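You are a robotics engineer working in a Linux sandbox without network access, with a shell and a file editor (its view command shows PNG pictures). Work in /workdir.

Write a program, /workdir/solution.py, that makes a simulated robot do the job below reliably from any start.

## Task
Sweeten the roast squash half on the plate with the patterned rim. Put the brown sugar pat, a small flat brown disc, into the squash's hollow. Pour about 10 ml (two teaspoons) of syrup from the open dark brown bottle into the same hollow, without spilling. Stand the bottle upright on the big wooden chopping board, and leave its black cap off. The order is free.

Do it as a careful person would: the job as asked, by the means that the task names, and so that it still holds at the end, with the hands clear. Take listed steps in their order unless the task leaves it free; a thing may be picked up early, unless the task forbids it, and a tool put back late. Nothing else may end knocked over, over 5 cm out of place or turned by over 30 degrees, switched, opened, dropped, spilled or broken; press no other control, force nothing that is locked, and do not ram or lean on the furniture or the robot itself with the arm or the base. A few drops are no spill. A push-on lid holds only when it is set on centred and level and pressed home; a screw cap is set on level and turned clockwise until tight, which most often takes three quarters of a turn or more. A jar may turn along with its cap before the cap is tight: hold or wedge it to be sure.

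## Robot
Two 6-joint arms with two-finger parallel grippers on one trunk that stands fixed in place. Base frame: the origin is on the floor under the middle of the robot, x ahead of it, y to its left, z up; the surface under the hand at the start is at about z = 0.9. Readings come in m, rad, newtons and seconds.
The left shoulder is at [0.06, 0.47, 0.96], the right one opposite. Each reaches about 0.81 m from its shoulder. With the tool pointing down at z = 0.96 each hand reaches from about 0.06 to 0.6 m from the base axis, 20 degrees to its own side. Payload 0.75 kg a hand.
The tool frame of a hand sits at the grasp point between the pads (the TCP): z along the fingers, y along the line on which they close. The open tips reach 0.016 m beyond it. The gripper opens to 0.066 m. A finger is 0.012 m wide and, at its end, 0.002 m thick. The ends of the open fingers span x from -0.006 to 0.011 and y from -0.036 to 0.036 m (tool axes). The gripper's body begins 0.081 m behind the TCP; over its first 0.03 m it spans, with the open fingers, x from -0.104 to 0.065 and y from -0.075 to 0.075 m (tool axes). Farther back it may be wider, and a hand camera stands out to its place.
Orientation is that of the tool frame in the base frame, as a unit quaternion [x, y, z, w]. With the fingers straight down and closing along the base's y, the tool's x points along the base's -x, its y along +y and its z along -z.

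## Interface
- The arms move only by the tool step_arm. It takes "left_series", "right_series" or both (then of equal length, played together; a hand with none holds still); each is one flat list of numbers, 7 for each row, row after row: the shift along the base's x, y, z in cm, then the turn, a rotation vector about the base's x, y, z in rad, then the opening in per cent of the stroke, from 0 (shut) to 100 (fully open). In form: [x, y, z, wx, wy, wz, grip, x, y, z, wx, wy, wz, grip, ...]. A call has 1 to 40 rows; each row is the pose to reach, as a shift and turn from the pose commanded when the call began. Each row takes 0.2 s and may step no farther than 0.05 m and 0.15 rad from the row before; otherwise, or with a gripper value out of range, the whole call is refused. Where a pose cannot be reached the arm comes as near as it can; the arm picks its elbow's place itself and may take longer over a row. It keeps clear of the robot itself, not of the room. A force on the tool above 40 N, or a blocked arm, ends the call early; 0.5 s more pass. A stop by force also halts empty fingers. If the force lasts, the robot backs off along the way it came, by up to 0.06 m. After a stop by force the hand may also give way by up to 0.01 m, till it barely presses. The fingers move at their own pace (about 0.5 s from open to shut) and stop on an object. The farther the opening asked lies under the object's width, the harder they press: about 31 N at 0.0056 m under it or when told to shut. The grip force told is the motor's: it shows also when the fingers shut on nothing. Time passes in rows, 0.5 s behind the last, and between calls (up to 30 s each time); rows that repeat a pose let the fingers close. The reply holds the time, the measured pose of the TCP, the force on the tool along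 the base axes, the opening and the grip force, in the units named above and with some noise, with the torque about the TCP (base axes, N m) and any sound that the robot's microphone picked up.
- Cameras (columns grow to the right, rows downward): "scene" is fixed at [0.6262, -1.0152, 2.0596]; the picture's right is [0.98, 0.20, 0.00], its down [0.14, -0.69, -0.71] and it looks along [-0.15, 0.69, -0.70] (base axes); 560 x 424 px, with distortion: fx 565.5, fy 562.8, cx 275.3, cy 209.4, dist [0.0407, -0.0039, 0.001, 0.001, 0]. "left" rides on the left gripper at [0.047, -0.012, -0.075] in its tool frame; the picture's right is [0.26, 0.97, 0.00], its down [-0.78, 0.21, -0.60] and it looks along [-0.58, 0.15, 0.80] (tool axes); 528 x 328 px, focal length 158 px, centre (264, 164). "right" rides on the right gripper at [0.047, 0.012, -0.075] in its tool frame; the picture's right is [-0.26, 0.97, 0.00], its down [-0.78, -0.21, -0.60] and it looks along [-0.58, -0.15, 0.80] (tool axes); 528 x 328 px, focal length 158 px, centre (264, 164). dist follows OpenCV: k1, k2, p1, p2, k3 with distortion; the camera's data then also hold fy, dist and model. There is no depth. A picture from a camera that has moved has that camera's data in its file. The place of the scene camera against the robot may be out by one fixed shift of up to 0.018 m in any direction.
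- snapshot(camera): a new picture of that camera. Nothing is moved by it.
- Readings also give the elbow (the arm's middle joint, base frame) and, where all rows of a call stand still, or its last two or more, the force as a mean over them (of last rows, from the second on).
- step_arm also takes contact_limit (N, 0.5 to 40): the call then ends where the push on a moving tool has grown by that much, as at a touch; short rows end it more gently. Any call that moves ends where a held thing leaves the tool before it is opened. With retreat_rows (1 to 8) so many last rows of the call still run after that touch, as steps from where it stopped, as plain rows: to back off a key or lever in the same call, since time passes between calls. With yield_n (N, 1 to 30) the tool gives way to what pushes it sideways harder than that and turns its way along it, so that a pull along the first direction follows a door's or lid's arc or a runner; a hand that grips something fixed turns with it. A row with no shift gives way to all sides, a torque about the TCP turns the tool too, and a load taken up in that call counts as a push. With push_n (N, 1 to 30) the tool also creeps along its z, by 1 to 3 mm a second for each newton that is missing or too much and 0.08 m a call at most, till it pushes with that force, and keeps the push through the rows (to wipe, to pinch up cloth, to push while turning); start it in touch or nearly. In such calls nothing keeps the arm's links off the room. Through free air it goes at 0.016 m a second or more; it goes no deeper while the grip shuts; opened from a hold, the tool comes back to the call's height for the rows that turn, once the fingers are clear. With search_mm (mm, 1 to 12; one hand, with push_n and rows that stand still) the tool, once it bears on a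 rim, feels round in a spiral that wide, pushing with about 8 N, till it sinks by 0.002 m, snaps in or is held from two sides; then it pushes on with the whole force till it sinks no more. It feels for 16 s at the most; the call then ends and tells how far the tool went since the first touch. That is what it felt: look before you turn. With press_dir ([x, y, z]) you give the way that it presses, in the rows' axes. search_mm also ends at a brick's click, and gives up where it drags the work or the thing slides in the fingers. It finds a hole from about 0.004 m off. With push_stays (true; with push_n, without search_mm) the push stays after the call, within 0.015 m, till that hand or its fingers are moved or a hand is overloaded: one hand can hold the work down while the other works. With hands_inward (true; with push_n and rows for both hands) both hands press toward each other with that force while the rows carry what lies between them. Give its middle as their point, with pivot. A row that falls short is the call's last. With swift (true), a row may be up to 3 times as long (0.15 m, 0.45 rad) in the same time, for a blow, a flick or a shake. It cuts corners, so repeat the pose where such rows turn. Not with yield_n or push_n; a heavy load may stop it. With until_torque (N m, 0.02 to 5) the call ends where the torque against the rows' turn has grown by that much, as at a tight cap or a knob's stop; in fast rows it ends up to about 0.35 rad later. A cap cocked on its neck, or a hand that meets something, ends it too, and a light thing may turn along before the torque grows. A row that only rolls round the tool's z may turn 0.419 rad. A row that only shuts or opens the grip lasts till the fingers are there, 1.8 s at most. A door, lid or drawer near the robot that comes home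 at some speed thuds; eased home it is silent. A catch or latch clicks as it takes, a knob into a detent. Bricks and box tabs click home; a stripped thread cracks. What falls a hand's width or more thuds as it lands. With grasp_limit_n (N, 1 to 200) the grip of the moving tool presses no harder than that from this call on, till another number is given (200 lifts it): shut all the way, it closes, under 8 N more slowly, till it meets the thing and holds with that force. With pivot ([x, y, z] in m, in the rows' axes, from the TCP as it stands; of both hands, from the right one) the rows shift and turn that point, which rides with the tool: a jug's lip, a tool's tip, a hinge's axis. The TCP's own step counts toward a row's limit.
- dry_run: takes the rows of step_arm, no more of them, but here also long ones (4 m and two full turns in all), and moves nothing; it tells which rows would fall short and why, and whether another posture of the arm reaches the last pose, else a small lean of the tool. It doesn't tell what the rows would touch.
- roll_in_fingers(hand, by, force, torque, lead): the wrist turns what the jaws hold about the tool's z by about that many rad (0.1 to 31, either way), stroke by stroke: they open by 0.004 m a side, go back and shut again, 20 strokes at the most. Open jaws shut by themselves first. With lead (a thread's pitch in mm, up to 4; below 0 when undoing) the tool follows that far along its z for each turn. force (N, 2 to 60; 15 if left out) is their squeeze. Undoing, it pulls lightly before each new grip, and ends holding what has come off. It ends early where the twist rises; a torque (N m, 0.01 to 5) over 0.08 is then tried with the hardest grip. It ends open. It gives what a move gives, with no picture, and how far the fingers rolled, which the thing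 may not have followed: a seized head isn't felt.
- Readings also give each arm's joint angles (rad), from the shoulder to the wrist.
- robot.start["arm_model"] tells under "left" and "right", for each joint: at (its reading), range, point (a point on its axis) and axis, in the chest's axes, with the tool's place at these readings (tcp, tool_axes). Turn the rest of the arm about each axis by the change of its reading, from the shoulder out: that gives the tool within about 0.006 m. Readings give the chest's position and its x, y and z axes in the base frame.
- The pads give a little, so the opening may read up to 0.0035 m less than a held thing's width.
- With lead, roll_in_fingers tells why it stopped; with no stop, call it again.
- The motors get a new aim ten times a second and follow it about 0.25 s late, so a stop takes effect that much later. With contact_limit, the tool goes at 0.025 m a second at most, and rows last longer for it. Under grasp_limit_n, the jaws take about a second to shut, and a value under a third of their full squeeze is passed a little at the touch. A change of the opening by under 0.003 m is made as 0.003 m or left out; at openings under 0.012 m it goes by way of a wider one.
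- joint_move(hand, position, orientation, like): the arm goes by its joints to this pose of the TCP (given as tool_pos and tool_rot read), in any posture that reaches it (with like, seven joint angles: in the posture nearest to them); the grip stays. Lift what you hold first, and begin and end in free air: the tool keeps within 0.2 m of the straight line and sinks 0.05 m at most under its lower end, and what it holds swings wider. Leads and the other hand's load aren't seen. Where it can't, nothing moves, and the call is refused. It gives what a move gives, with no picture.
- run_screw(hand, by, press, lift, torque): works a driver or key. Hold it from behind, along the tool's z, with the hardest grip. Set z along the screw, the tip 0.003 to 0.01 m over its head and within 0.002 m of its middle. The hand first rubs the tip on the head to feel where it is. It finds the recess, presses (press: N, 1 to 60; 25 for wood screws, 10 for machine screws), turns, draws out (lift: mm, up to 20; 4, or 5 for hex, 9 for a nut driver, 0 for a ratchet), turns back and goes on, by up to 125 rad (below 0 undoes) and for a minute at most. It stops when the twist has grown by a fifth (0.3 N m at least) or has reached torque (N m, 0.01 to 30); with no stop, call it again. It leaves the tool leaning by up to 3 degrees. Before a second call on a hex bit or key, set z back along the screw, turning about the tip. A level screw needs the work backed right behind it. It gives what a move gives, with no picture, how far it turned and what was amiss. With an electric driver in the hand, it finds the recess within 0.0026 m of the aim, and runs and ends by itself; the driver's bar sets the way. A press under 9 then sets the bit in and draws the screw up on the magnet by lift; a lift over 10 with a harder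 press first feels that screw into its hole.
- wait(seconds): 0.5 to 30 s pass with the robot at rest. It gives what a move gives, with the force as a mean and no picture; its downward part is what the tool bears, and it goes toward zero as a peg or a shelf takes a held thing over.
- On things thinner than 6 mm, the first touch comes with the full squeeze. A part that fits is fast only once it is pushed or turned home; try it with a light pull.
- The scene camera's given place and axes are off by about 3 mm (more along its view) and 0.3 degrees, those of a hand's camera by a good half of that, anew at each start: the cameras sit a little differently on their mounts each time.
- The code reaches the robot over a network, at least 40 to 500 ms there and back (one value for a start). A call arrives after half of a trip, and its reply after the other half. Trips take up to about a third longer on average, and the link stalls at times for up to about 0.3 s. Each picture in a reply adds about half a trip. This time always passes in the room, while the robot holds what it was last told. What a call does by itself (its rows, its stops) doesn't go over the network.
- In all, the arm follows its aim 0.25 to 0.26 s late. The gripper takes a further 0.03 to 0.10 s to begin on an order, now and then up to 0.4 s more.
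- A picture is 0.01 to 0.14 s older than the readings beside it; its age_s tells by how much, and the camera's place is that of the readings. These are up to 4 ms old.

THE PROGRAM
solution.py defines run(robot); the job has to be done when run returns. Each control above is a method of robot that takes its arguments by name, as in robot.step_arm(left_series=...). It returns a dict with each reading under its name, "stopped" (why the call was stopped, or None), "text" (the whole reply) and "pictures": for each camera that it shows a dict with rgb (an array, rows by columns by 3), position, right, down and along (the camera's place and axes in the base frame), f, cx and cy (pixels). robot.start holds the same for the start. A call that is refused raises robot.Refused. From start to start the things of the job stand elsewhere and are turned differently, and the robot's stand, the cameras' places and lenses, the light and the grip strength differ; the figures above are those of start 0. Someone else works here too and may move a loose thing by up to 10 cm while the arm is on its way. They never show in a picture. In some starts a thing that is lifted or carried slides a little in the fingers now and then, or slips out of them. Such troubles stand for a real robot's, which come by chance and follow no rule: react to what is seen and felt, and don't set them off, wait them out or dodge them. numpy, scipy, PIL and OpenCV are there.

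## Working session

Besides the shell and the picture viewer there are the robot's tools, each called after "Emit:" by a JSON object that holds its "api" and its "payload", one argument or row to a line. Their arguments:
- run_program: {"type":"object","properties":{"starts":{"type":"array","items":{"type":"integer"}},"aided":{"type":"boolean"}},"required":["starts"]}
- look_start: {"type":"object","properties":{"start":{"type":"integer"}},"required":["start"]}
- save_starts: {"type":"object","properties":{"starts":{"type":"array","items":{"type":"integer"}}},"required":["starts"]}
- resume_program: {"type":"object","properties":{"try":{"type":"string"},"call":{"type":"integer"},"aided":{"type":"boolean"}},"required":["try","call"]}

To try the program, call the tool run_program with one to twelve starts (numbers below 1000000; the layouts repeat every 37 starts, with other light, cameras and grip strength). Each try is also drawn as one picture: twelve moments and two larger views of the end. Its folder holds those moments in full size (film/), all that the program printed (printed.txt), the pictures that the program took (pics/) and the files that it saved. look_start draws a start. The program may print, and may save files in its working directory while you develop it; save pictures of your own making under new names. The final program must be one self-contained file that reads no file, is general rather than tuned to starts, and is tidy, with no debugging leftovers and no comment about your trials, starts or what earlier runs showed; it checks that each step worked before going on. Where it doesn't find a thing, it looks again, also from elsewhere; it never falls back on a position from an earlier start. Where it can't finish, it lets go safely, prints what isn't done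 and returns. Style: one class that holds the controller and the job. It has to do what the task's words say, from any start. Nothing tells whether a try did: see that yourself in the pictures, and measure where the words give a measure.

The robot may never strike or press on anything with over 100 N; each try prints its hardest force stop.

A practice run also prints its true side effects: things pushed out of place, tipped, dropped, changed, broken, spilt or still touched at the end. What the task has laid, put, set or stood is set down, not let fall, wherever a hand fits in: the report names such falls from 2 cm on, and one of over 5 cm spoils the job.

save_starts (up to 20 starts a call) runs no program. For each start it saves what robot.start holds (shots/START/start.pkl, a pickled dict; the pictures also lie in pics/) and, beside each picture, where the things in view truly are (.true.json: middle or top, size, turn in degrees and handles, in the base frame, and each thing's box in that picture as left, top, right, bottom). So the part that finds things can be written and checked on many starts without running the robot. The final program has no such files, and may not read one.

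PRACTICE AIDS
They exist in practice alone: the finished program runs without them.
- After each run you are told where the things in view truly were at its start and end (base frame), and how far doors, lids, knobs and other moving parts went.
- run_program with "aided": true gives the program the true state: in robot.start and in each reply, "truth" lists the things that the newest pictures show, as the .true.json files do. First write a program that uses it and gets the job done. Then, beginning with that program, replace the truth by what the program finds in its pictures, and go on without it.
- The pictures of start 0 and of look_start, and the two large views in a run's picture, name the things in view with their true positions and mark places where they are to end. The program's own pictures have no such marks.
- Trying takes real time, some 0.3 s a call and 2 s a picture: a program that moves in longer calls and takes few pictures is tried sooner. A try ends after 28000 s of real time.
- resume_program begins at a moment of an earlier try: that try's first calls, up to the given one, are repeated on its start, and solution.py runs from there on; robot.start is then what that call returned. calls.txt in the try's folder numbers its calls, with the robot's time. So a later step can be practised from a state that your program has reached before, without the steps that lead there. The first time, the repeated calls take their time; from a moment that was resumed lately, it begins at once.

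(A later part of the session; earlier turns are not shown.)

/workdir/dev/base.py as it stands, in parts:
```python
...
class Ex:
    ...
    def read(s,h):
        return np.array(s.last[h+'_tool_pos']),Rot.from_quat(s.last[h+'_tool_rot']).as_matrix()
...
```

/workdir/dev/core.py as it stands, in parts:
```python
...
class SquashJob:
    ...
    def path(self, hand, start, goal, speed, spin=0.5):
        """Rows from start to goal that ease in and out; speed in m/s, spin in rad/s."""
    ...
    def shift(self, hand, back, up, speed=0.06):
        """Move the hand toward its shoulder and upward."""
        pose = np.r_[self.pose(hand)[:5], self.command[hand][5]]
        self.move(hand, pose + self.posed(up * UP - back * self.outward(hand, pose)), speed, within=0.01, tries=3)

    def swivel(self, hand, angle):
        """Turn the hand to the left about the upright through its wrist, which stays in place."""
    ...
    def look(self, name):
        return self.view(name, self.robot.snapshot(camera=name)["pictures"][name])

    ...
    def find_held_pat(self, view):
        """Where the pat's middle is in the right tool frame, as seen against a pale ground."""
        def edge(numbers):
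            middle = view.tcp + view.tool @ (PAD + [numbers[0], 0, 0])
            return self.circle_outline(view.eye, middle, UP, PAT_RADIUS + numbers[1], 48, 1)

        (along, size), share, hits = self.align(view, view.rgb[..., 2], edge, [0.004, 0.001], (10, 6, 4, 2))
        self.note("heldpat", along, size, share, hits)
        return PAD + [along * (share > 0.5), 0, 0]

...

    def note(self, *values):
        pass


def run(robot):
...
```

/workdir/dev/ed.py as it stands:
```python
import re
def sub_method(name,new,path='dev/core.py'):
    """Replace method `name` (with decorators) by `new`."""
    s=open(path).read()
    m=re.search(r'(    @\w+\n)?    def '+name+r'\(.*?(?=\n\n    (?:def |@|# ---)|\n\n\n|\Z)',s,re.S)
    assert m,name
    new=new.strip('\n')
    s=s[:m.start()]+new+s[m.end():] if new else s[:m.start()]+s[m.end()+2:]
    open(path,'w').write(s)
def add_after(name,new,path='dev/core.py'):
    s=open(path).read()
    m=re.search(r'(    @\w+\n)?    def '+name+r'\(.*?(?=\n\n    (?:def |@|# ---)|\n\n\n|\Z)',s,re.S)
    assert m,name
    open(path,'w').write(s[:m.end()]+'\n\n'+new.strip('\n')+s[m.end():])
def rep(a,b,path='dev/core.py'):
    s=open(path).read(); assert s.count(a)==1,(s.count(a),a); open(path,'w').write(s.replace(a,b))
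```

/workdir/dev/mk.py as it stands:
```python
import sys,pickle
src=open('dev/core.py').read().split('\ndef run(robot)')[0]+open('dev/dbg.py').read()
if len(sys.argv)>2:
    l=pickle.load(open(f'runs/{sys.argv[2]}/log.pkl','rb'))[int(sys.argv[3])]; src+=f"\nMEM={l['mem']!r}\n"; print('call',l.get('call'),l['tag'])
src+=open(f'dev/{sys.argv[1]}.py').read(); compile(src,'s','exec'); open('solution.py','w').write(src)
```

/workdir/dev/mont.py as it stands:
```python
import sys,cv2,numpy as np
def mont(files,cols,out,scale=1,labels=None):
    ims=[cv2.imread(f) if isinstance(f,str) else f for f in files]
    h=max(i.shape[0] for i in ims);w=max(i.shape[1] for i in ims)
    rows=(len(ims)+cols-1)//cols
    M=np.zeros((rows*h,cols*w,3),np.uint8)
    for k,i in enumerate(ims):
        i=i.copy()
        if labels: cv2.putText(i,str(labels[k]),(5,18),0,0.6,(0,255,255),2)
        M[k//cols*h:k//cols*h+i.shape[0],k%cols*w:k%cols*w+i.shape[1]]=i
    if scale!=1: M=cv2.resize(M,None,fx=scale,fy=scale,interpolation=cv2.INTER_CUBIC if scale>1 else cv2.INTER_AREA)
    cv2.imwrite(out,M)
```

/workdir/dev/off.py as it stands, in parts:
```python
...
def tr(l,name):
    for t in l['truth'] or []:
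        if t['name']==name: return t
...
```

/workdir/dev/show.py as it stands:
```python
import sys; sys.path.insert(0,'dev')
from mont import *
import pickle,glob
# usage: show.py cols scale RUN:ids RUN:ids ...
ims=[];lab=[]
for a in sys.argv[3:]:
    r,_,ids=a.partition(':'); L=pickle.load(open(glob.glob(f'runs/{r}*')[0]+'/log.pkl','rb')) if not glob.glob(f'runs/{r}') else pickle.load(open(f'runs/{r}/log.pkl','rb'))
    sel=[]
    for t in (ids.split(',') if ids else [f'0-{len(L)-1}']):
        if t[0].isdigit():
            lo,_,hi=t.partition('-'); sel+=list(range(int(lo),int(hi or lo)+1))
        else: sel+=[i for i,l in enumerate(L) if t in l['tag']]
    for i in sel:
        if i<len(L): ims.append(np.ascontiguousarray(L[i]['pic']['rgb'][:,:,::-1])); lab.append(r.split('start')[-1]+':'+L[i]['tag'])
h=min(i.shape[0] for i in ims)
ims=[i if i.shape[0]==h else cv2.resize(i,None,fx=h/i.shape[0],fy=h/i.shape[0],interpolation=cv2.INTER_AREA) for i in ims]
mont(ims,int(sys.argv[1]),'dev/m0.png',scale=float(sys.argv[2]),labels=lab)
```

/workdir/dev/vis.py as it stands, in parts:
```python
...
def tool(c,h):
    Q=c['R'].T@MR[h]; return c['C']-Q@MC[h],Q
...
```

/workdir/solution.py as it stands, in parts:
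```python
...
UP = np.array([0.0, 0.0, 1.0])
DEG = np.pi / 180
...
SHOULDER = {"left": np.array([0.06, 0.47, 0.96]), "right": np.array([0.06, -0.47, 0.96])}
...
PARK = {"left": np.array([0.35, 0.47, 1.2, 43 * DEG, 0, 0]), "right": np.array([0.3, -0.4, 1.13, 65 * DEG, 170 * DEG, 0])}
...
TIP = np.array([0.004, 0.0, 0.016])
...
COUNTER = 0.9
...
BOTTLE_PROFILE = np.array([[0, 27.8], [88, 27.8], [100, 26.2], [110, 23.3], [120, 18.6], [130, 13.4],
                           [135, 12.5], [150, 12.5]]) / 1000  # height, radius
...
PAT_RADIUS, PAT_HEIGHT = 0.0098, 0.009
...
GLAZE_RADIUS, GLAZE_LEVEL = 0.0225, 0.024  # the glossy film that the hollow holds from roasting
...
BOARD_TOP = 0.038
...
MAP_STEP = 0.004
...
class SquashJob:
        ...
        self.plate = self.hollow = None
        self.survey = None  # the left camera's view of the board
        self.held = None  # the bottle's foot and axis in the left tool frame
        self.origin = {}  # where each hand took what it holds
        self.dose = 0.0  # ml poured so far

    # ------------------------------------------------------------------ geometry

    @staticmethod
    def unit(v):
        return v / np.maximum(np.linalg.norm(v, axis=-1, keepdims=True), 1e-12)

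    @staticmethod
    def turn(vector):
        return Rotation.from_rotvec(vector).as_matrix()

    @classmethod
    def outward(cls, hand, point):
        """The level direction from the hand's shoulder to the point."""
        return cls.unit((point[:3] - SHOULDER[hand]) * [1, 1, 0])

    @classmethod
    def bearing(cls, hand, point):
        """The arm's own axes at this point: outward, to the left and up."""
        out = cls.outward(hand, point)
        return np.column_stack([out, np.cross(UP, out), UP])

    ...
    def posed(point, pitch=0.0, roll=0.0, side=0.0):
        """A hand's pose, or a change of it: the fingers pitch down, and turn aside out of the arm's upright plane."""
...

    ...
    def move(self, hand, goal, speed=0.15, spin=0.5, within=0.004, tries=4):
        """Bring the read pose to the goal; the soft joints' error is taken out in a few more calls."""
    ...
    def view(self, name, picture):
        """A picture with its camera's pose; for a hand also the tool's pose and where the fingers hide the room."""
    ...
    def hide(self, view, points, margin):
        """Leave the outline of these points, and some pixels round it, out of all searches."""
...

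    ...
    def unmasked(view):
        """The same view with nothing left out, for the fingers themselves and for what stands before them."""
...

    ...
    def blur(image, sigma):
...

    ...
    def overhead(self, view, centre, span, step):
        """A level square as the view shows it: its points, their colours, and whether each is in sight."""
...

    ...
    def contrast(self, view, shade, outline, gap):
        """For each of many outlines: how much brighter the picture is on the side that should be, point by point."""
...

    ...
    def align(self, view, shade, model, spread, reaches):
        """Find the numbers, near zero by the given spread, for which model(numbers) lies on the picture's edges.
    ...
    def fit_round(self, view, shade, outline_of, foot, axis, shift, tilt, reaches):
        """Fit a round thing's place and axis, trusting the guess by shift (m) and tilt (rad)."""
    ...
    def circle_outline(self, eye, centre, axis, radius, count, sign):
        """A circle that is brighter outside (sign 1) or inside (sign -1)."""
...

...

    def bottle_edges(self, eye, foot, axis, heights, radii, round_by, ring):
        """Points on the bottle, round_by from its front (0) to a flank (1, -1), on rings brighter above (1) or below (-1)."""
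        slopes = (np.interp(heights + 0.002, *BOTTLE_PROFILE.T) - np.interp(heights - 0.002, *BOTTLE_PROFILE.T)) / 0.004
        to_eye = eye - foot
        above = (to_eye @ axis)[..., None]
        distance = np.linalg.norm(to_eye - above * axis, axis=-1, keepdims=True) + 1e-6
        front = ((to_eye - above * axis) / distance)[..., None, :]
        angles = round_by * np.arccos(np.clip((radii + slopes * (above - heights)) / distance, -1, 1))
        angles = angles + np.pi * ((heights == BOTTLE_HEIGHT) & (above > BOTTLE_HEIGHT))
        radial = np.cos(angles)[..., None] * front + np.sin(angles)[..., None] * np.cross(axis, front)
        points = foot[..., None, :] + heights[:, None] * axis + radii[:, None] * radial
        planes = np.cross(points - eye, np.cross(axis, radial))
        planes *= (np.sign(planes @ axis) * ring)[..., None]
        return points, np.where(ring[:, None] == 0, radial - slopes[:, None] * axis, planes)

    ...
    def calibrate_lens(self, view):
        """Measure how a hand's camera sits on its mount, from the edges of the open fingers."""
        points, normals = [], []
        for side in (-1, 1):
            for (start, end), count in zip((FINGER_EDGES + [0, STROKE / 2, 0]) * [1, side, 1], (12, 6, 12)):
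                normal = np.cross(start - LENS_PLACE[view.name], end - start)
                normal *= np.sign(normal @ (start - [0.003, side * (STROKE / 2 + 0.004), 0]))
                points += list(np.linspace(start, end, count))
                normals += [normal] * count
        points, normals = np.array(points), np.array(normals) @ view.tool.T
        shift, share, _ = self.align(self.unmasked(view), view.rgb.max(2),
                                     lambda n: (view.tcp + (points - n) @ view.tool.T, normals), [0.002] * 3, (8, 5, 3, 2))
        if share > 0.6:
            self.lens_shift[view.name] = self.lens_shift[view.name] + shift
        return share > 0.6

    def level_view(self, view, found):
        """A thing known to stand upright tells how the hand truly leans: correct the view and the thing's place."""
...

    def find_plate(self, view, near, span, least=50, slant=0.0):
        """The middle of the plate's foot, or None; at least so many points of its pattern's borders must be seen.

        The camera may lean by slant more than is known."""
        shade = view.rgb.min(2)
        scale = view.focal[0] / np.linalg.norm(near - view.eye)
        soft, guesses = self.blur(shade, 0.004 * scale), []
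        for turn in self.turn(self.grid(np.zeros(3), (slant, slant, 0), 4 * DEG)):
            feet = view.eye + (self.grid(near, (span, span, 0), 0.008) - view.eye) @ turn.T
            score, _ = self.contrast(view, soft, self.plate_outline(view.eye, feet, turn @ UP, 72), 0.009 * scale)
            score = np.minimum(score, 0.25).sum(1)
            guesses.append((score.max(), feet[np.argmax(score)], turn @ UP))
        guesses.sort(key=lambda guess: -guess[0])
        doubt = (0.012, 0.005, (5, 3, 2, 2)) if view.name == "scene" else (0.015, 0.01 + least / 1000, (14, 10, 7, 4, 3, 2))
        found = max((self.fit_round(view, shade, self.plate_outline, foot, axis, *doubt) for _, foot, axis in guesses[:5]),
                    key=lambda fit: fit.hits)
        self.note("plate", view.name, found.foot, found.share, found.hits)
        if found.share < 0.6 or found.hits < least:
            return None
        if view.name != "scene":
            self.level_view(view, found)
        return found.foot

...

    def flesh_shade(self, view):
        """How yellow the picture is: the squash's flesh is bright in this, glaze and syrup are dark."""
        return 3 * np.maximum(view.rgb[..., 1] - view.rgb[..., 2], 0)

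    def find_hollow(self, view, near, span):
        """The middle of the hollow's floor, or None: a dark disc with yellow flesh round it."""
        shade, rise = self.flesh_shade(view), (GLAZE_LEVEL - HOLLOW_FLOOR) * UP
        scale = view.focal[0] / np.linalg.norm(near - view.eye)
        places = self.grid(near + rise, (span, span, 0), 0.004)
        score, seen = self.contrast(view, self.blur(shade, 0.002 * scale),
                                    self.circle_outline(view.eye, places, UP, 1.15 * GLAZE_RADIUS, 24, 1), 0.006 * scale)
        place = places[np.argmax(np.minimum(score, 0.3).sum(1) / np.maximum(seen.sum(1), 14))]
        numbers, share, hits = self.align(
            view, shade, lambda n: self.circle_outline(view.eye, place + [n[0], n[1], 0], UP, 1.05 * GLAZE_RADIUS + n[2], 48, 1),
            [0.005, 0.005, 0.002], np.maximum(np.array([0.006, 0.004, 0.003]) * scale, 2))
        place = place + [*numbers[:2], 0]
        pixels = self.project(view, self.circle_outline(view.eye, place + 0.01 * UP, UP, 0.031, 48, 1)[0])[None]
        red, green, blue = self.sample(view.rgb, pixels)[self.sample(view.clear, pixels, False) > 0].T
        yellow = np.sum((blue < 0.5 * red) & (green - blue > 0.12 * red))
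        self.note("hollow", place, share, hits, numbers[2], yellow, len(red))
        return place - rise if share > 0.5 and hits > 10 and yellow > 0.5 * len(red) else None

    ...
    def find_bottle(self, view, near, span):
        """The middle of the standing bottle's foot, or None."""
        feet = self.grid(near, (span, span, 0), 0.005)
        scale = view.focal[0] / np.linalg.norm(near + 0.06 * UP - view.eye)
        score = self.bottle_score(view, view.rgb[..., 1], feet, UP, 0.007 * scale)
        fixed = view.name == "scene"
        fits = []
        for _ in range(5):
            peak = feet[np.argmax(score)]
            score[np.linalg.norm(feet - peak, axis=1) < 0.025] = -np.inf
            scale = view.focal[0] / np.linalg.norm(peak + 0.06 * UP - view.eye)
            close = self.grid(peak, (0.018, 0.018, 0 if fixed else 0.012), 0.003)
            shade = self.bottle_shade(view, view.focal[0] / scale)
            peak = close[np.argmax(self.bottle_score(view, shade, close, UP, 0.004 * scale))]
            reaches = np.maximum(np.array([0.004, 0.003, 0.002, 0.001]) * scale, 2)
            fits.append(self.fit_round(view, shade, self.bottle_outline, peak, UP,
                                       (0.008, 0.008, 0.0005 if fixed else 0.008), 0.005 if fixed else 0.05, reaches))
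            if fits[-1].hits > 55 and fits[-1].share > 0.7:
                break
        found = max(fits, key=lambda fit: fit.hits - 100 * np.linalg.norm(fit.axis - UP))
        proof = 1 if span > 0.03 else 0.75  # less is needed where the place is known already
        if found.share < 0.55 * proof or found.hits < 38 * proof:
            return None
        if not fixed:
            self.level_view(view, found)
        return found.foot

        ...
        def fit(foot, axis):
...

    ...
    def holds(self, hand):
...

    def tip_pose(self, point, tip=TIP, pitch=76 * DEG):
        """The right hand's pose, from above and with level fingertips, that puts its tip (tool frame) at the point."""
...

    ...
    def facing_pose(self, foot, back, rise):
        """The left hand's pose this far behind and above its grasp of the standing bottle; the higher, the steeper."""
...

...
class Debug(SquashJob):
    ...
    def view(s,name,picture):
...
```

View /workdir/dev/m0.png

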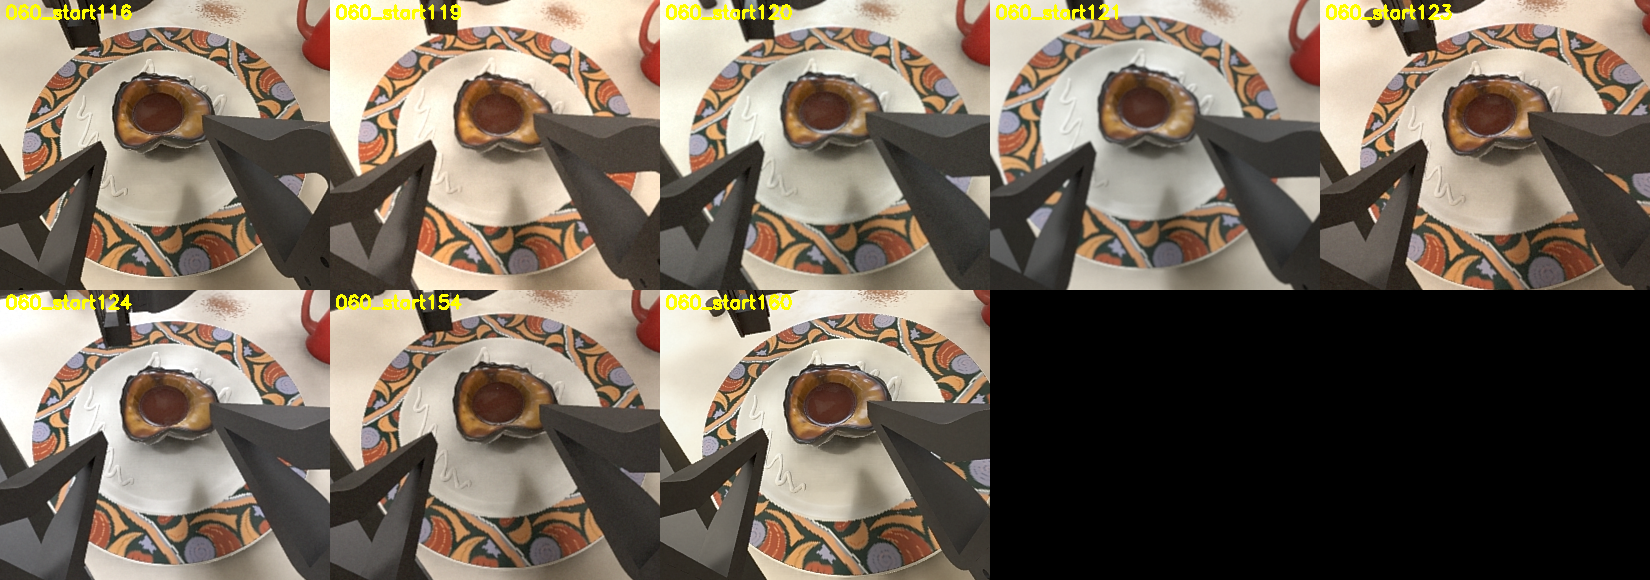

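```bash
cd /workdir && grep -n -B8 -A14 TROUBLE runs/060_start123/notes.txt | cut -c1-200; sed -n 74,90p runs/060_start123/moves.txt | cut -c1-220; cat runs/060_start123/printed.txt; cat dev/dbg.py
```

```text
25-[66.8 c52 p14] hollow [ 0.4    -0.0325  0.9193] 0.8958 43 0.0011 36 48
26-[66.8 c52 p14] patspot 1.8497
27-[68.5 c54 p15] boardspot [0.696 0.466 0.938] 0.136 0.1338 0.636
28-[74.1 c58 p17] bottle 0 [0.4348 0.2273 0.8962] [-0.      0.0121  0.0058] 0.0103 [-0.5005 -2.9256  0.    ]
29-[80.5 c64 p18] bottle 1 [0.4372 0.2294 0.8963] [-0.004  -0.0012 -0.0057] 0.0031 [-1.5583 -3.8501  0.    ]
30-[85.2 c68 p19] bottle 2 [0.4399 0.2335 0.8941] [-0.0015 -0.0029  0.0014] 0.0032 [-2.0629 -3.4201  0.    ]
31-[88.4 c71 p20] bottle 3 [0.4398 0.2342 0.8935] [ 0.0007 -0.0013  0.0011] 0.0007 [-1.9677 -2.9222  0.    ]
32-[91.2 c74 p21] bottle 4 [0.4399 0.2341 0.8933] [0.0009 0.0006 0.0002] 0.001 [-1.7592 -2.5635  0.    ]
33:[99.1 c80 p22] TROUBLE add_syrup ['the bottle slipped out of the fingers']
34-[120.1 c92 p23] boardspot [0.68  0.446 0.938] 0.1344 0.1463 0.6205
35-[125.0 c95 p25] bottle 0 [0.4421 0.2273 0.8979] [0.0018 0.0163 0.001 ] 0.0148 [-0.7546 -3.7219  0.    ]
36-[127.6 c97 p26] bottle 1 [0.4453 0.2329 0.8962] [-0.0034 -0.0049  0.0009] 0.006 [-2.1185 -4.1394  0.    ]
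37-[132.1 c101 p27] bottle 2 [0.4463 0.2355 0.8943] [ 0.0001 -0.0021  0.0003] 0.0017 [-2.1335 -3.8866  0.    ]
38-[134.3 c103 p28] bottle 3 [0.4461 0.2359 0.8935] [-0.0006  0.0004  0.0021] 0.0 [-2.0452 -3.2528  0.    ]
39-[136.5 c105 p29] bottle 4 [0.4464 0.2361 0.8935] [-0.0001 -0.0004  0.0001] 0.0003 [-1.6372 -2.5448  0.    ]
40-[141.8 c109 p30] held 0.7562 121 [ 0.0561 -0.0001  0.0276] [-0.8632  0.0012 -0.5047]
41-[148.9 c112 p31] plate right [ 0.4007 -0.0366  0.8929] 0.9649 165
42-[148.9 c112 p31] hollow [ 0.4015 -0.0352  0.9177] 0.8125 39 0.0012 35 47
43-[157.2 c116 p32] held 0.7875 126 [0.059 0.    0.033] [-0.8316 -0.0015 -0.5553]
44-[157.2 c116 p32] plate left [ 0.4433 -0.0604  0.9044] 0.7531 61
45-[157.2 c116 p32] aim [ 0.0342 -0.021   0.0068] [-3.0452  0.7318  0.    ]
46-[162.9 c119 p33] held 0.7875 126 [ 0.0589 -0.      0.033 ] [-0.8304 -0.0011 -0.5571]
47-[162.9 c119 p33] plate left [ 0.4296 -0.0466  0.9065] 0.82 41
99 131.2 step_arm l nudge 1 [0.411 0.254 0.956] [-8.0, 4.5, 0.5] [ 0.55 -0.12  2.43 -0.   -0.17 -0.04] 0.0656 
100 132.1 step_arm l nudge 1 [0.412 0.254 0.957] [-5.9, 2.2, -0.2] [ 0.55 -0.12  2.43 -0.02 -0.18 -0.02] 0.0656 
102 134.3 step_arm l move 5 [0.433 0.243 0.958] [-12.3, 5.4, 1.9] [ 0.55 -0.05  2.36  0.   -0.18 -0.05] 0.0656 
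104 136.5 step_arm l move 4 [0.45  0.234 0.955] [-11.5, 5.8, 2.6] [ 0.55  0.01  2.3   0.   -0.18 -0.04] 0.0656 
106 139.0 step_arm l set_grip 3 [0.451 0.234 0.956] [-5.3, 2.2, 3.9] [ 0.54  0.01  2.29 -0.02 -0.18 -0.02] 0.0538 
107 140.9 step_arm l move 6 [0.45  0.233 0.984] [2.2, -1.5, -15.4] [ 0.55 -0.06  2.23 -0.03 -0.01 -0.01] 0.0538 
108 141.8 step_arm l nudge 1 [0.452 0.234 1.001] [1.6, -0.3, -15.3] [ 0.54 -0.09  2.21 -0.03  0.02 -0.01] 0.0538 
110 147.8 step_arm r move 24 [ 0.352 -0.09   0.977] [-9.4, -10.9, 1.2] [0.9  0.02 2.12 0.46 0.06 2.52] 0.066 
111 148.9 step_arm r nudge 1 [ 0.354 -0.086  0.98 ] [-8.1, -9.0, 2.8] [0.91 0.03 2.12 0.62 0.05 2.34] 0.066 
113 151.7 step_arm l move 8 [0.454 0.234 1.118] [1.6, -1.7, -13.6] [ 0.54 -0.21  1.92 -0.    0.45 -0.03] 0.0538 
114 156.2 step_arm l move 19 [0.419 0.052 1.058] [-8.5, 14.5, -1.6] [ 1.    0.15  1.91 -2.06  0.45  1.45] 0.0538 
115 157.2 step_arm l nudge 1 [0.422 0.047 1.048] [-9.3, 13.6, -1.8] [ 1.    0.18  1.9  -2.06  0.45  1.44] 0.0538 
117 162.0 step_arm l move 5 [ 0.475 -0.002  1.049] [-8.2, 10.4, 0.6] [ 0.96  0.42  1.66 -2.37  0.55  1.56] 0.0538 
118 162.9 step_arm l nudge 1 [ 0.477 -0.001  1.054] [-1.8, 0.7, 2.2] [ 0.96  0.42  1.66 -2.4   0.57  1.6 ] 0.0538 
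120 165.2 step_arm l move 5 [ 0.499 -0.02   1.044] [-13.3, 15.5, -2.4] [ 0.95  0.51  1.52 -2.33  0.52  1.44] 0.0538 
121 166.1 step_arm l nudge 1 [ 0.501 -0.022  1.046] [-13.2, 16.3, -3.0] [ 0.95  0.52  1.5  -2.33  0.52  1.43] 0.0538 
122 168.7 step_arm l pour 9 [ 0.504 -0.02   1.046] [-12.5, 15.6, -1.3] [ 0.94  0.52  1.5  -2.33  0.52  1.42] 0.0538 


import pickle, sys
np.set_printoptions(suppress=True, precision=4, linewidth=220)
class Counted:
    def __init__(s, robot): s._r=robot; s.calls=0; s.f=open('moves.txt','w'); s.start=robot.start; s.Refused=robot.Refused; s.t=0; s.truth=None
    def __getattr__(s, n):
        f=getattr(s._r,n)
        def g(**k):
            s.calls+=1; r=f(**k); s.t=r.get('t',s.t); s.truth=r.get('truth')
            if n!='snapshot':
                h='left' if 'left_series' in k or k.get('hand')=='left' else 'right'
                print(s.calls,round(s.t,1),n,h[0],sys._getframe(2).f_code.co_name,len(k.get(h+'_series',[]))//7,np.round(r[h+'_tool_pos'],3),r[h+'_force'],np.round(np.delete(r[h+'_joint angles'],2),2),r[h+'_gripper_width'],'' if 'contact_limit' in k else r['stopped'] or '',file=s.f,flush=True)
            return r
        return g
class Debug(SquashJob):
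    MUTE=('spot',)
    def __init__(s, robot):
        s.log=[]; s.tag=''; s.notes=open('notes.txt','w')
        super().__init__(Counted(robot))
    def note(s,*v):
        if v[0] in s.MUTE: return
        print(f"[{s.robot.t:.1f} c{s.robot.calls} p{len(s.log)-1}]",*[round(float(x),4) if isinstance(x,(float,np.floating)) else x[:30] if isinstance(x,str) else x for x in v],file=s.notes,flush=True)
    def truth(s,n):
        for t in s.robot.truth or s.state.get('truth') or []:
            if t['name']==n: return t
    def view(s,name,picture):
        f=sys._getframe(2 if sys._getframe(1).f_code.co_name=='look' else 1).f_code.co_name
        s.log.append(dict(tag=f"{len(s.log)}{s.tag or f}",cam=name,pic=picture,call=s.robot.calls,t=s.robot.t,last={k:v for k,v in s.state.items() if k not in('pictures','text','arm_model')},truth=s.robot.truth or s.state.get('truth'),
            mem=pickle.dumps({k:v for k,v in vars(s).items() if k not in('robot','state','log','notes') and not hasattr(v,'rgb') and not callable(v)})))
        return super().view(name,picture)
    def recall(s):
        vars(s).update(pickle.loads(MEM)); s.tag=''
    def save(s): pickle.dump(s.log,open('log.pkl','wb'))
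```

View /workdir/runs/060_start123/film.png

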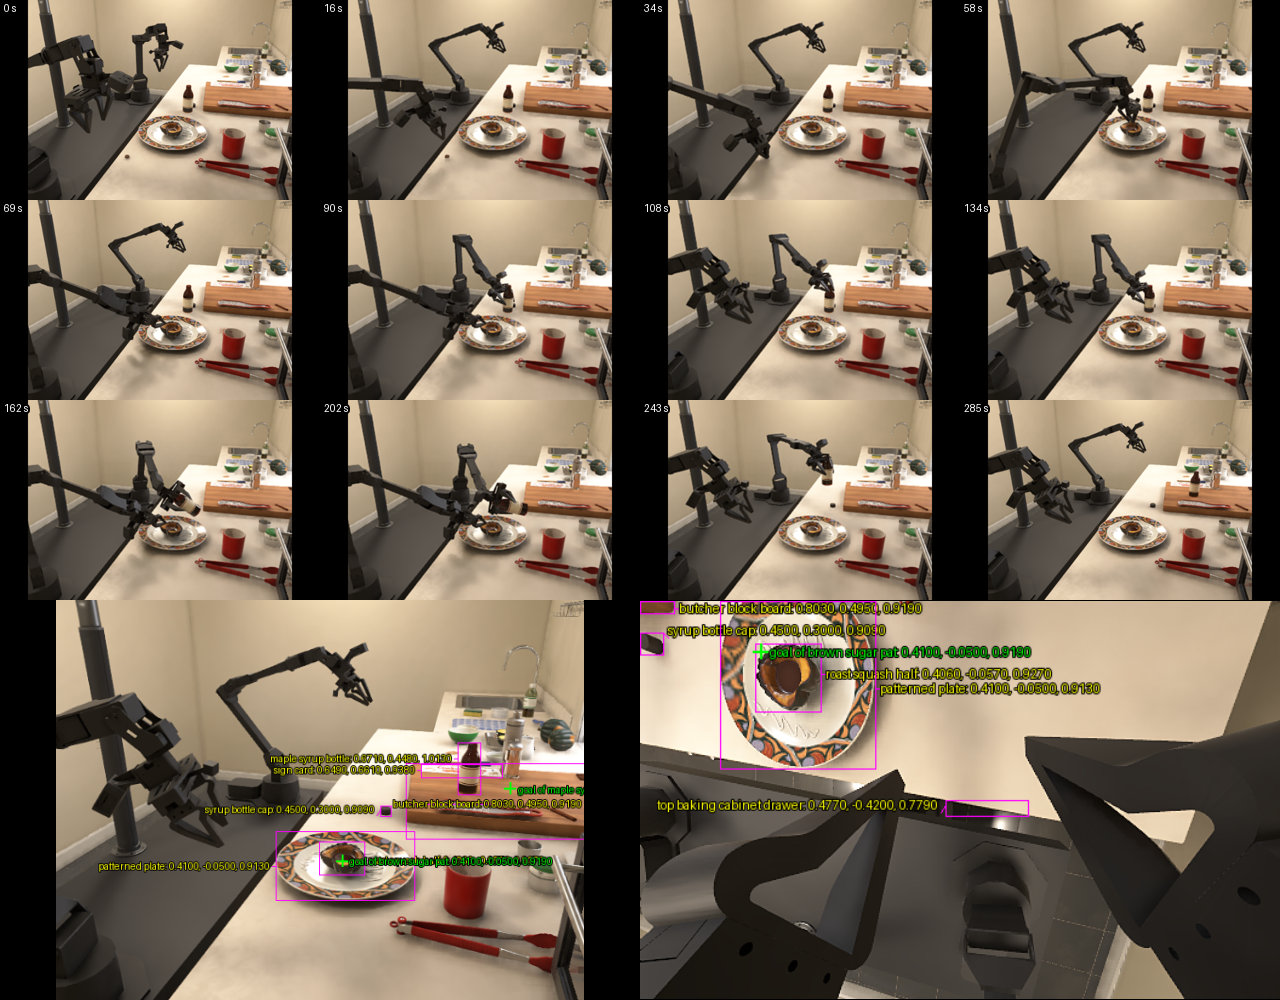

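```bash
cd /workdir && awk '$1>=72 && $1<=92' runs/060_start123/moves.txt | cut -c1-220; python3 - <<'EOF'
import sys; sys.path.insert(0,'dev')
from off import *
L=pickle.load(open('runs/060_start123/log.pkl','rb'))
for l in L[20:26]:
    print(l['tag'],l['call'],tr(l,'maple syrup bottle'))
EOF
python3 dev/show.py 3 1 060_start123:21,22,23
```

```text
72 90.3 step_arm l move 3 [0.442 0.234 0.954] [-10.0, 7.9, 2.7] [ 0.56 -0.01  2.32  0.02 -0.19 -0.06] 0.066 
73 91.2 step_arm l nudge 1 [0.444 0.232 0.956] [-10.7, 6.0, 3.9] [ 0.56 -0.    2.32  0.01 -0.2  -0.05] 0.066 
75 93.9 step_arm l set_grip 3 [0.444 0.232 0.956] [-10.4, 7.0, 1.2] [ 0.55 -0.    2.31 -0.01 -0.2  -0.03] 0.0526 
76 95.8 step_arm l move 6 [0.444 0.228 0.984] [0.0, -1.0, -15.8] [ 0.56 -0.07  2.24  0.   -0.02 -0.04] 0.0524 
77 97.2 step_arm l nudge 1 [0.447 0.232 1.02 ] [-0.1, -3.2, -0.3] [ 0.55 -0.13  2.21  0.04  0.01 -0.07] 0.037 
78 98.2 step_arm l nudge 1 [0.448 0.232 1.023] [5.6, -3.6, 11.2] [ 0.55 -0.14  2.22 -0.   -0.01 -0.04] 0.0338 
79 99.1 step_arm l nudge 1 [0.448 0.232 1.023] [9.7, -4.2, 20.1] [ 0.55 -0.14  2.23 -0.01 -0.04 -0.03] 0.0337 
81 100.7 step_arm r set_grip 3 [ 0.354 -0.086  0.982] [-2.2, -1.7, 0.3] [0.9  0.03 2.12 1.07 0.04 1.89] 0.066 
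82 102.2 step_arm r move 4 [ 0.333 -0.114  1.014] [11.2, 11.4, -2.1] [ 0.9  -0.14  2.18  0.25  0.15  2.71] 0.066 
83 104.6 step_arm r move 8 [ 0.258 -0.208  1.129] [0.5, 4.2, -9.0] [ 0.89 -0.65  2.19  0.08  0.66  2.88] 0.066 
84 108.3 step_arm r move 15 [ 0.296 -0.402  1.141] [-8.2, 1.1, -10.9] [ 0.24 -0.64  1.93  0.04  1.39  2.92] 0.066 
85 109.6 step_arm r set_grip 3 [ 0.297 -0.402  1.141] [-7.8, -0.3, -9.7] [ 0.24 -0.64  1.93  0.04  1.39  2.92] 0.066 
86 111.1 step_arm l set_grip 3 [0.443 0.233 1.004] [0.1, -0.4, 8.3] [ 0.55 -0.12  2.25 -0.   -0.02 -0.03] 0.0656 
87 113.5 step_arm l move 8 [0.36  0.284 1.037] [12.3, -6.7, 0.3] [ 0.56 -0.52  2.46 -0.03  0.18 -0.01] 0.0656 
88 115.2 step_arm l move 5 [0.34  0.295 1.124] [2.1, -3.3, -8.3] [ 0.56 -0.67  2.24 -0.01  0.56 -0.02] 0.0656 
89 117.8 step_arm l move 10 [0.347 0.47  1.209] [-7.1, -1.6, -12.7] [-0.   -0.67  1.87  0.    1.11 -0.  ] 0.0656 
90 119.2 step_arm l set_grip 3 [0.348 0.471 1.21 ] [-6.3, -3.3, -11.3] [-0.   -0.67  1.86  0.    1.11 -0.  ] 0.0656 
91 120.1 step_arm l move 1 [0.349 0.47  1.206] [-1.5, 1.7, 7.0] [-0.   -0.67  1.87  0.    1.11  0.  ] 0.0656 
20take_bottle 71 {'name': 'maple syrup bottle', 'centre': [0.432, 0.229, 0.975], 'size': [0.056, 0.056, 0.15], 'yaw': -173.0, 'tilt': 0, 'foot_top_z': [0.9, 1.05]}
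21take_bottle 74 {'name': 'maple syrup bottle', 'centre': [0.432, 0.229, 0.975], 'size': [0.056, 0.056, 0.15], 'yaw': -173.0, 'tilt': 0, 'foot_top_z': [0.9, 1.05]}
22check_bottle 80 {'name': 'maple syrup bottle', 'centre': [0.439, 0.231, 0.975], 'size': [0.056, 0.056, 0.15], 'yaw': 165.0, 'tilt': 0, 'foot_top_z': [0.9, 1.05]}
23survey_board 92 {'name': 'maple syrup bottle', 'centre': [0.438, 0.231, 0.975], 'size': [0.056, 0.056, 0.15], 'yaw': 165.0, 'tilt': 0, 'foot_top_z': [0.9, 1.05]}
24seek 93 {'name': 'maple syrup bottle', 'centre': [0.438, 0.231, 0.975], 'size': [0.056, 0.056, 0.15], 'yaw': 165.0, 'tilt': 0, 'foot_top_z': [0.9, 1.05]}
25take_bottle 95 {'name': 'maple syrup bottle', 'centre': [0.438, 0.231, 0.975], 'size': [0.056, 0.056, 0.15], 'yaw': 165.0, 'tilt': 0, 'foot_top_z': [0.9, 1.05]}
```

View /workdir/dev/m0.png

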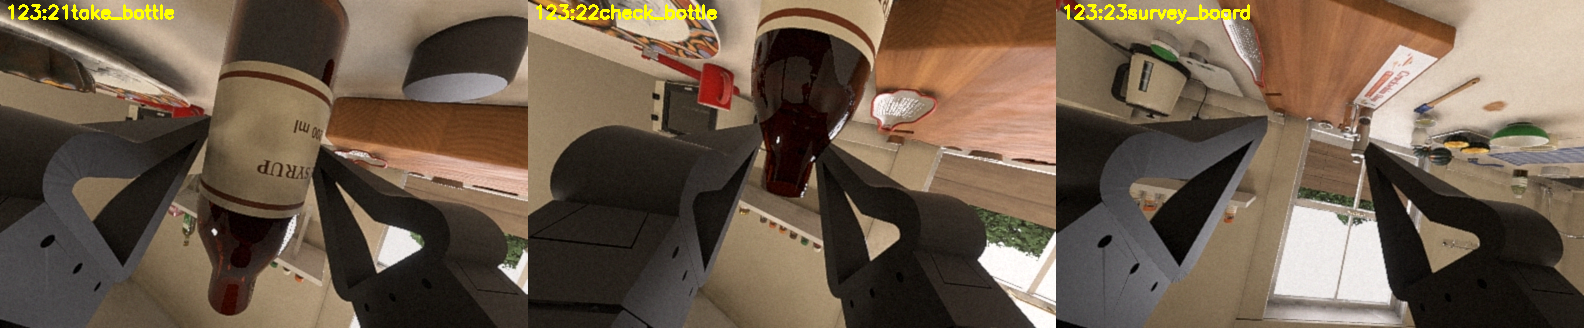

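```bash
cd /workdir && cat > dev/final.py <<'EOF'
"""Build the final solution.py from core.py: drop the notes and the extra picture."""
import re
s=open('dev/core.py').read()
s=s.replace('''
    def note(self, *values):
        pass
''','')
s=re.sub(r'^ *self\.note\(.*\)\n','',s,flags=re.M)
a='''tries=3)
        self.look("right")
'''
assert s.count(a)==1; s=s.replace(a,'tries=3)\n')
a='(along, size), share, hits = self.align'; assert s.count(a)==1; s=s.replace(a,'(along, _), share, _ = self.align')
assert 'note' not in s and 'truth' not in s
compile(s,'solution.py','exec'); open('solution.py','w').write(s)
import ast
t=ast.parse(s)
for f in ast.walk(t):
    if isinstance(f,ast.FunctionDef):
        st={n.id for n in ast.walk(f) if isinstance(n,ast.Name) and isinstance(n.ctx,ast.Store)}|{a.arg for a in f.args.args}
        ld={n.id for n in ast.walk(f) if isinstance(n,ast.Name) and isinstance(n.ctx,ast.Load)}
        if st-ld-{'_'}: print('unused in',f.name,st-ld-{'_'})
        if len(re.findall(r'\b'+f.name+r'\b',s))<2 and f.name not in('__init__','run'): print('unused method',f.name)
for n in t.body:
    if isinstance(n,ast.Assign):
        for x in ast.walk(n.targets[0]):
            if isinstance(x,ast.Name) and len(re.findall(r'\b'+x.id+r'\b',s))<2: print('unused const',x.id)
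print(len(s.splitlines()),'lines; longest',max(map(len,s.splitlines())))
EOF
python3 dev/final.py; diff dev/core.py solution.py | grep '^[<>]' | cut -c1-110; python3 -m pyflakes solution.py 2>&1 | head; awk 'length>120' solution.py | wc -l
```

```text
unused in bottle_edges {'self'}
unused in flesh_shade {'self'}
unused const BOTTLE_RADIUS
1096 lines; longest 129
<             self.note("down", self.pose(hand) - goal, idle, self.state[hand + "_force"], friction)
<         self.note("plate", view.name, found.foot, found.share, found.hits)
<             self.note("spot", points[row, column], width, length, green, red - green, green - blue, pale, cl
<         (along, size), share, hits = self.align(view, view.rgb[..., 2], edge, [0.004, 0.001], (10, 6, 4, 2))
<         self.note("heldpat", along, size, share, hits)
>         (along, _), share, _ = self.align(view, view.rgb[..., 2], edge, [0.004, 0.001], (10, 6, 4, 2))
<         self.note("hollow", place, share, hits, numbers[2], yellow, len(red))
<         self.note("held", found.share, found.hits, view.tool.T @ (found.foot - view.tcp), view.tool.T @ foun
<         self.note("boardspot", points[best], bare[best], room[best], reach[best])
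<             self.note("pat", stage, pat, moved)
<         self.note("shut", self.state["right_gripper_width"], self.state["right_grasp_force"])
<             self.note("straddle", along, across, rise, self.state["right_force"])
<             self.note("lay", self.hollow, self.hollow - before)
<         self.look("right")
<         self.note("patspot", spot.max() / np.percentile(green[distance < 0.02], 25))
<             self.note("bottle", stage, foot, miss, aside, self.lean["left"] / DEG)
<         self.note("stands", foot, place)
<                 self.note("TROUBLE regrasp", -self.held.foot @ self.held.axis)
<                 self.note("aim", target - self.hollow, self.lean["left"] / DEG)
<             self.note("pour", tilt / DEG, self.dose)
<         self.note("poured", self.dose)
<                 self.note("TROUBLE", step.__name__, [str(trouble)])
< 
<     def note(self, *values):
<         pass
python3.13: No module named pyflakes
20
```

```bash
cd /workdir && grep -n BOTTLE_RADIUS dev/*.py | grep -v core_ | head -5; awk 'length>120 {print NR": "$0}' solution.py
```

```text
dev/core.py:42:BOTTLE_RADIUS = BOTTLE_PROFILE[0, 1]
20: PARK = {"left": np.array([0.35, 0.47, 1.2, 43 * DEG, 0, 0]), "right": np.array([0.3, -0.4, 1.13, 65 * DEG, 170 * DEG, 0])}
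106:         return cls.bearing(hand, pose) @ Rotation.from_euler("YXZ", [np.pi / 2 + pose[3], -pose[5], pose[4]]).as_matrix()
393:         """The label from close by: borders, stripes and flanks. The flanks count both ways, as the room may be darker."""
402:         """Points on the bottle, round_by from its front (0) to a flank (1, -1), on rings brighter above (1) or below (-1)."""
429:                                      lambda n: (view.tcp + (points - n) @ view.tool.T, normals), [0.002] * 3, (8, 5, 3, 2))
455:         doubt = (0.012, 0.005, (5, 3, 2, 2)) if view.name == "scene" else (0.015, 0.01 + least / 1000, (14, 10, 7, 4, 3, 2))
456:         found = max((self.fit_round(view, shade, self.plate_outline, foot, axis, *doubt) for _, foot, axis in guesses[:5]),
491:             misfit = np.linalg.norm([(width - 0.017) / 0.007, (length - 0.02) / 0.012, (green + 1) / 0.6, clutter / 0.15,
516:                                     self.circle_outline(view.eye, places, UP, 1.15 * GLAZE_RADIUS, 24, 1), 0.006 * scale)
519:             view, shade, lambda n: self.circle_outline(view.eye, place + [n[0], n[1], 0], UP, 1.05 * GLAZE_RADIUS + n[2], 48, 1),
557:         return cv2.morphologyEx(view.rgb[..., 1], cv2.MORPH_CLOSE, cv2.getStructuringElement(cv2.MORPH_ELLIPSE, (size, size)))
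600:             axis, ahead = view.tool @ [-np.cos(angle), 0, -np.sin(angle)], view.tool @ [-np.sin(angle), 0, np.cos(angle)]
623:         """A level map at the board's height: its points, and their distances from all but bare wood and from tall things."""
624:         points, rgb, seen = self.overhead(view, SHOULDER["left"] * [1, 1, 0] + [0.6, 0, COUNTER + BOARD_TOP], 0.48, MAP_STEP)
639:         return SimpleNamespace(points=points, bare=bare, open=MAP_STEP * cv2.distanceTransform(1 - tall, cv2.DIST_L2, 5))
700:         pose = self.posed(self.hollow - back * self.outward("right", self.hollow) + height * UP, 35 * DEG, PARK["right"][4])
727:             self.move("right", self.tip_pose(pat, TIP + distances[stage] * UP, pitch), within=0.002 if stage == 2 else 0.008)
782:             self.hide(view, self.circle_outline(view.eye, view.tcp + view.tool @ pat, UP, 1.1 * PAT_RADIUS, 12, 1)[0], 2)
843:             self.move("left", self.facing_pose(foot, back, rise), 0.12 if stage < 2 else 0.04, within=0.002 if stage else 0.01)
1007:         """Hold the bottle upright, high and near the shoulder; there the wrist is bent downward and free to turn aside."""
```

```bash
cd /workdir && cat > dev/e43.py <<'EOF'
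import sys; sys.path.insert(0,'dev')
from ed import *
rep('BOTTLE_RADIUS = BOTTLE_PROFILE[0, 1]\n','')
rep('''PARK = {"left": np.array([0.35, 0.47, 1.2, 43 * DEG, 0, 0]), "right": np.array([0.3, -0.4, 1.13, 65 * DEG, 170 * DEG, 0])}
''','''PARK = {"left": np.array([0.35, 0.47, 1.2, 43 * DEG, 0, 0]),
        "right": np.array([0.3, -0.4, 1.13, 65 * DEG, 170 * DEG, 0])}
''')
rep('''        return cls.bearing(hand, pose) @ Rotation.from_euler("YXZ", [np.pi / 2 + pose[3], -pose[5], pose[4]]).as_matrix()
''','''        turn = Rotation.from_euler("YXZ", [np.pi / 2 + pose[3], -pose[5], pose[4]])
        return cls.bearing(hand, pose) @ turn.as_matrix()
''')
rep('''"""The label from close by: borders, stripes and flanks. The flanks count both ways, as the room may be darker."""''',
    '''"""The label from close by: borders, stripes and flanks. Flanks count both ways, as the room may be darker."""''')
rep('''    def bottle_edges(self, eye, foot, axis, heights, radii, round_by, ring):
        """Points on the bottle, round_by from its front (0) to a flank (1, -1), on rings brighter above (1) or below (-1)."""
''','''    @staticmethod
    def bottle_edges(eye, foot, axis, heights, radii, round_by, ring):
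        """An outline on the bottle; round_by runs from its front (0) to a flank (1, -1).

        A point lies on a ring that is brighter above (ring 1) or below (-1), or on a flank (0)."""
''')
rep('''        shift, share, _ = self.align(self.unmasked(view), view.rgb.max(2),
                                     lambda n: (view.tcp + (points - n) @ view.tool.T, normals), [0.002] * 3, (8, 5, 3, 2))
''','''
        def edges(shift):
            return view.tcp + (points - shift) @ view.tool.T, normals

        shift, share, _ = self.align(self.unmasked(view), view.rgb.max(2), edges, [0.002] * 3, (8, 5, 3, 2))
''')
rep('''        doubt = (0.012, 0.005, (5, 3, 2, 2)) if view.name == "scene" else (0.015, 0.01 + least / 1000, (14, 10, 7, 4, 3, 2))
        found = max((self.fit_round(view, shade, self.plate_outline, foot, axis, *doubt) for _, foot, axis in guesses[:5]),
                    key=lambda fit: fit.hits)
''','''        fixed = view.name == "scene"
        doubt = (0.012, 0.005, (5, 3, 2, 2)) if fixed else (0.015, 0.01 + least / 1000, (14, 10, 7, 4, 3, 2))
        fits = [self.fit_round(view, shade, self.plate_outline, foot, axis, *doubt) for _, foot, axis in guesses[:5]]
        found = max(fits, key=lambda fit: fit.hits)
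''')
rep('''        if view.name != "scene":
            self.level_view(view, found)
''','''        if not fixed:
            self.level_view(view, found)
''')
rep('''            misfit = np.linalg.norm([(width - 0.017) / 0.007, (length - 0.02) / 0.012, (green + 1) / 0.6, clutter / 0.15,
                                     (red - green - 0.26) / 0.16, (green - blue - 0.2) / 0.18, (1 - pale) / 0.8])
''','''            misfit = np.linalg.norm([(width - 0.017) / 0.007, (length - 0.02) / 0.012,
                                     (green + 1) / 0.6, (red - green - 0.26) / 0.16, (green - blue - 0.2) / 0.18,
                                     (1 - pale) / 0.8, clutter / 0.15])
''')
rep('''    def flesh_shade(self, view):
''','''    @staticmethod
    def flesh_shade(view):
''')
rep('''        score, seen = self.contrast(view, self.blur(shade, 0.002 * scale),
                                    self.circle_outline(view.eye, places, UP, 1.15 * GLAZE_RADIUS, 24, 1), 0.006 * scale)
        place = places[np.argmax(np.minimum(score, 0.3).sum(1) / np.maximum(seen.sum(1), 14))]
        numbers, share, hits = self.align(
            view, shade, lambda n: self.circle_outline(view.eye, place + [n[0], n[1], 0], UP, 1.05 * GLAZE_RADIUS + n[2], 48, 1),
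            [0.005, 0.005, 0.002], np.maximum(np.array([0.006, 0.004, 0.003]) * scale, 2))
        place = place + [*numbers[:2], 0]
''','''        outlines = self.circle_outline(view.eye, places, UP, 1.15 * GLAZE_RADIUS, 24, 1)
        score, seen = self.contrast(view, self.blur(shade, 0.002 * scale), outlines, 0.006 * scale)
        guess = places[np.argmax(np.minimum(score, 0.3).sum(1) / np.maximum(seen.sum(1), 14))]

        def edge(numbers):
            return self.circle_outline(view.eye, guess + [*numbers[:2], 0], UP, 1.05 * GLAZE_RADIUS + numbers[2], 48, 1)

        reaches = np.maximum(np.array([0.006, 0.004, 0.003]) * scale, 2)
        numbers, share, hits = self.align(view, shade, edge, [0.005, 0.005, 0.002], reaches)
        place = guess + [*numbers[:2], 0]
''')
rep('''        return cv2.morphologyEx(view.rgb[..., 1], cv2.MORPH_CLOSE, cv2.getStructuringElement(cv2.MORPH_ELLIPSE, (size, size)))
''','''        brush = cv2.getStructuringElement(cv2.MORPH_ELLIPSE, (size, size))
        return cv2.morphologyEx(view.rgb[..., 1], cv2.MORPH_CLOSE, brush)
''')
rep('''            axis, ahead = view.tool @ [-np.cos(angle), 0, -np.sin(angle)], view.tool @ [-np.sin(angle), 0, np.cos(angle)]
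''','''            axis = view.tool @ [-np.cos(angle), 0, -np.sin(angle)]
            ahead = view.tool @ [-np.sin(angle), 0, np.cos(angle)]
''')
rep('''        """A level map at the board's height: its points, and their distances from all but bare wood and from tall things."""
        points, rgb, seen = self.overhead(view, SHOULDER["left"] * [1, 1, 0] + [0.6, 0, COUNTER + BOARD_TOP], 0.48, MAP_STEP)
''','''        """A level map at the board's height: its points, how far bare wood and open air reach round each."""
        middle = SHOULDER["left"] * [1, 1, 0] + [0.6, 0, COUNTER + BOARD_TOP]
        points, rgb, seen = self.overhead(view, middle, 0.48, MAP_STEP)
''')
rep('''        return SimpleNamespace(points=points, bare=bare, open=MAP_STEP * cv2.distanceTransform(1 - tall, cv2.DIST_L2, 5))
''','''        room = MAP_STEP * cv2.distanceTransform(1 - tall, cv2.DIST_L2, 5)
        return SimpleNamespace(points=points, bare=bare, open=room)
''')
rep('''        pose = self.posed(self.hollow - back * self.outward("right", self.hollow) + height * UP, 35 * DEG, PARK["right"][4])
''','''        lens = self.hollow - back * self.outward("right", self.hollow) + height * UP
        pose = self.posed(lens, 35 * DEG, PARK["right"][4])
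''')
rep('''            self.move("right", self.tip_pose(pat, TIP + distances[stage] * UP, pitch), within=0.002 if stage == 2 else 0.008)
''','''            above = self.tip_pose(pat, TIP + distances[stage] * UP, pitch)
            self.move("right", above, within=0.002 if stage == 2 else 0.008)
''')
rep('''            self.hide(view, self.circle_outline(view.eye, view.tcp + view.tool @ pat, UP, 1.1 * PAT_RADIUS, 12, 1)[0], 2)
''','''            rim, _ = self.circle_outline(view.eye, view.tcp + view.tool @ pat, UP, 1.1 * PAT_RADIUS, 12, 1)
            self.hide(view, rim, 2)
''')
rep('''            self.move("left", self.facing_pose(foot, back, rise), 0.12 if stage < 2 else 0.04, within=0.002 if stage else 0.01)
''','''            speed = 0.12 if stage < 2 else 0.04
            self.move("left", self.facing_pose(foot, back, rise), speed, within=0.002 if stage else 0.01)
''')
rep('''"""Hold the bottle upright, high and near the shoulder; there the wrist is bent downward and free to turn aside."""''',
    '''"""Hold the bottle upright, high and near the shoulder, where the wrist is bent and free to turn aside."""''')
rep('''        for _ in range(5):
            if not self.holds("right"):''','''        for _ in range(5):
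            if not self.holds("right"):''')
EOF
python3 dev/e43.py && python3 dev/final.py && awk 'length>120 {print NR": "$0}' solution.py; grep -n "^ *$" solution.py | wc -l; sed -n '/def set_grip/,/def view/p' solution.py
```

```text
1117 lines; longest 120
137
    def set_grip(self, hand, width, **options):
        self.grip[hand] = float(np.clip(100 * width / STROKE, 0, 100))
        self.play(hand, [self.command[hand]] * 3, **options)
        return self.state[hand + "_gripper_width"]

    # ------------------------------------------------------------------ cameras

    def view(self, name, picture):
```

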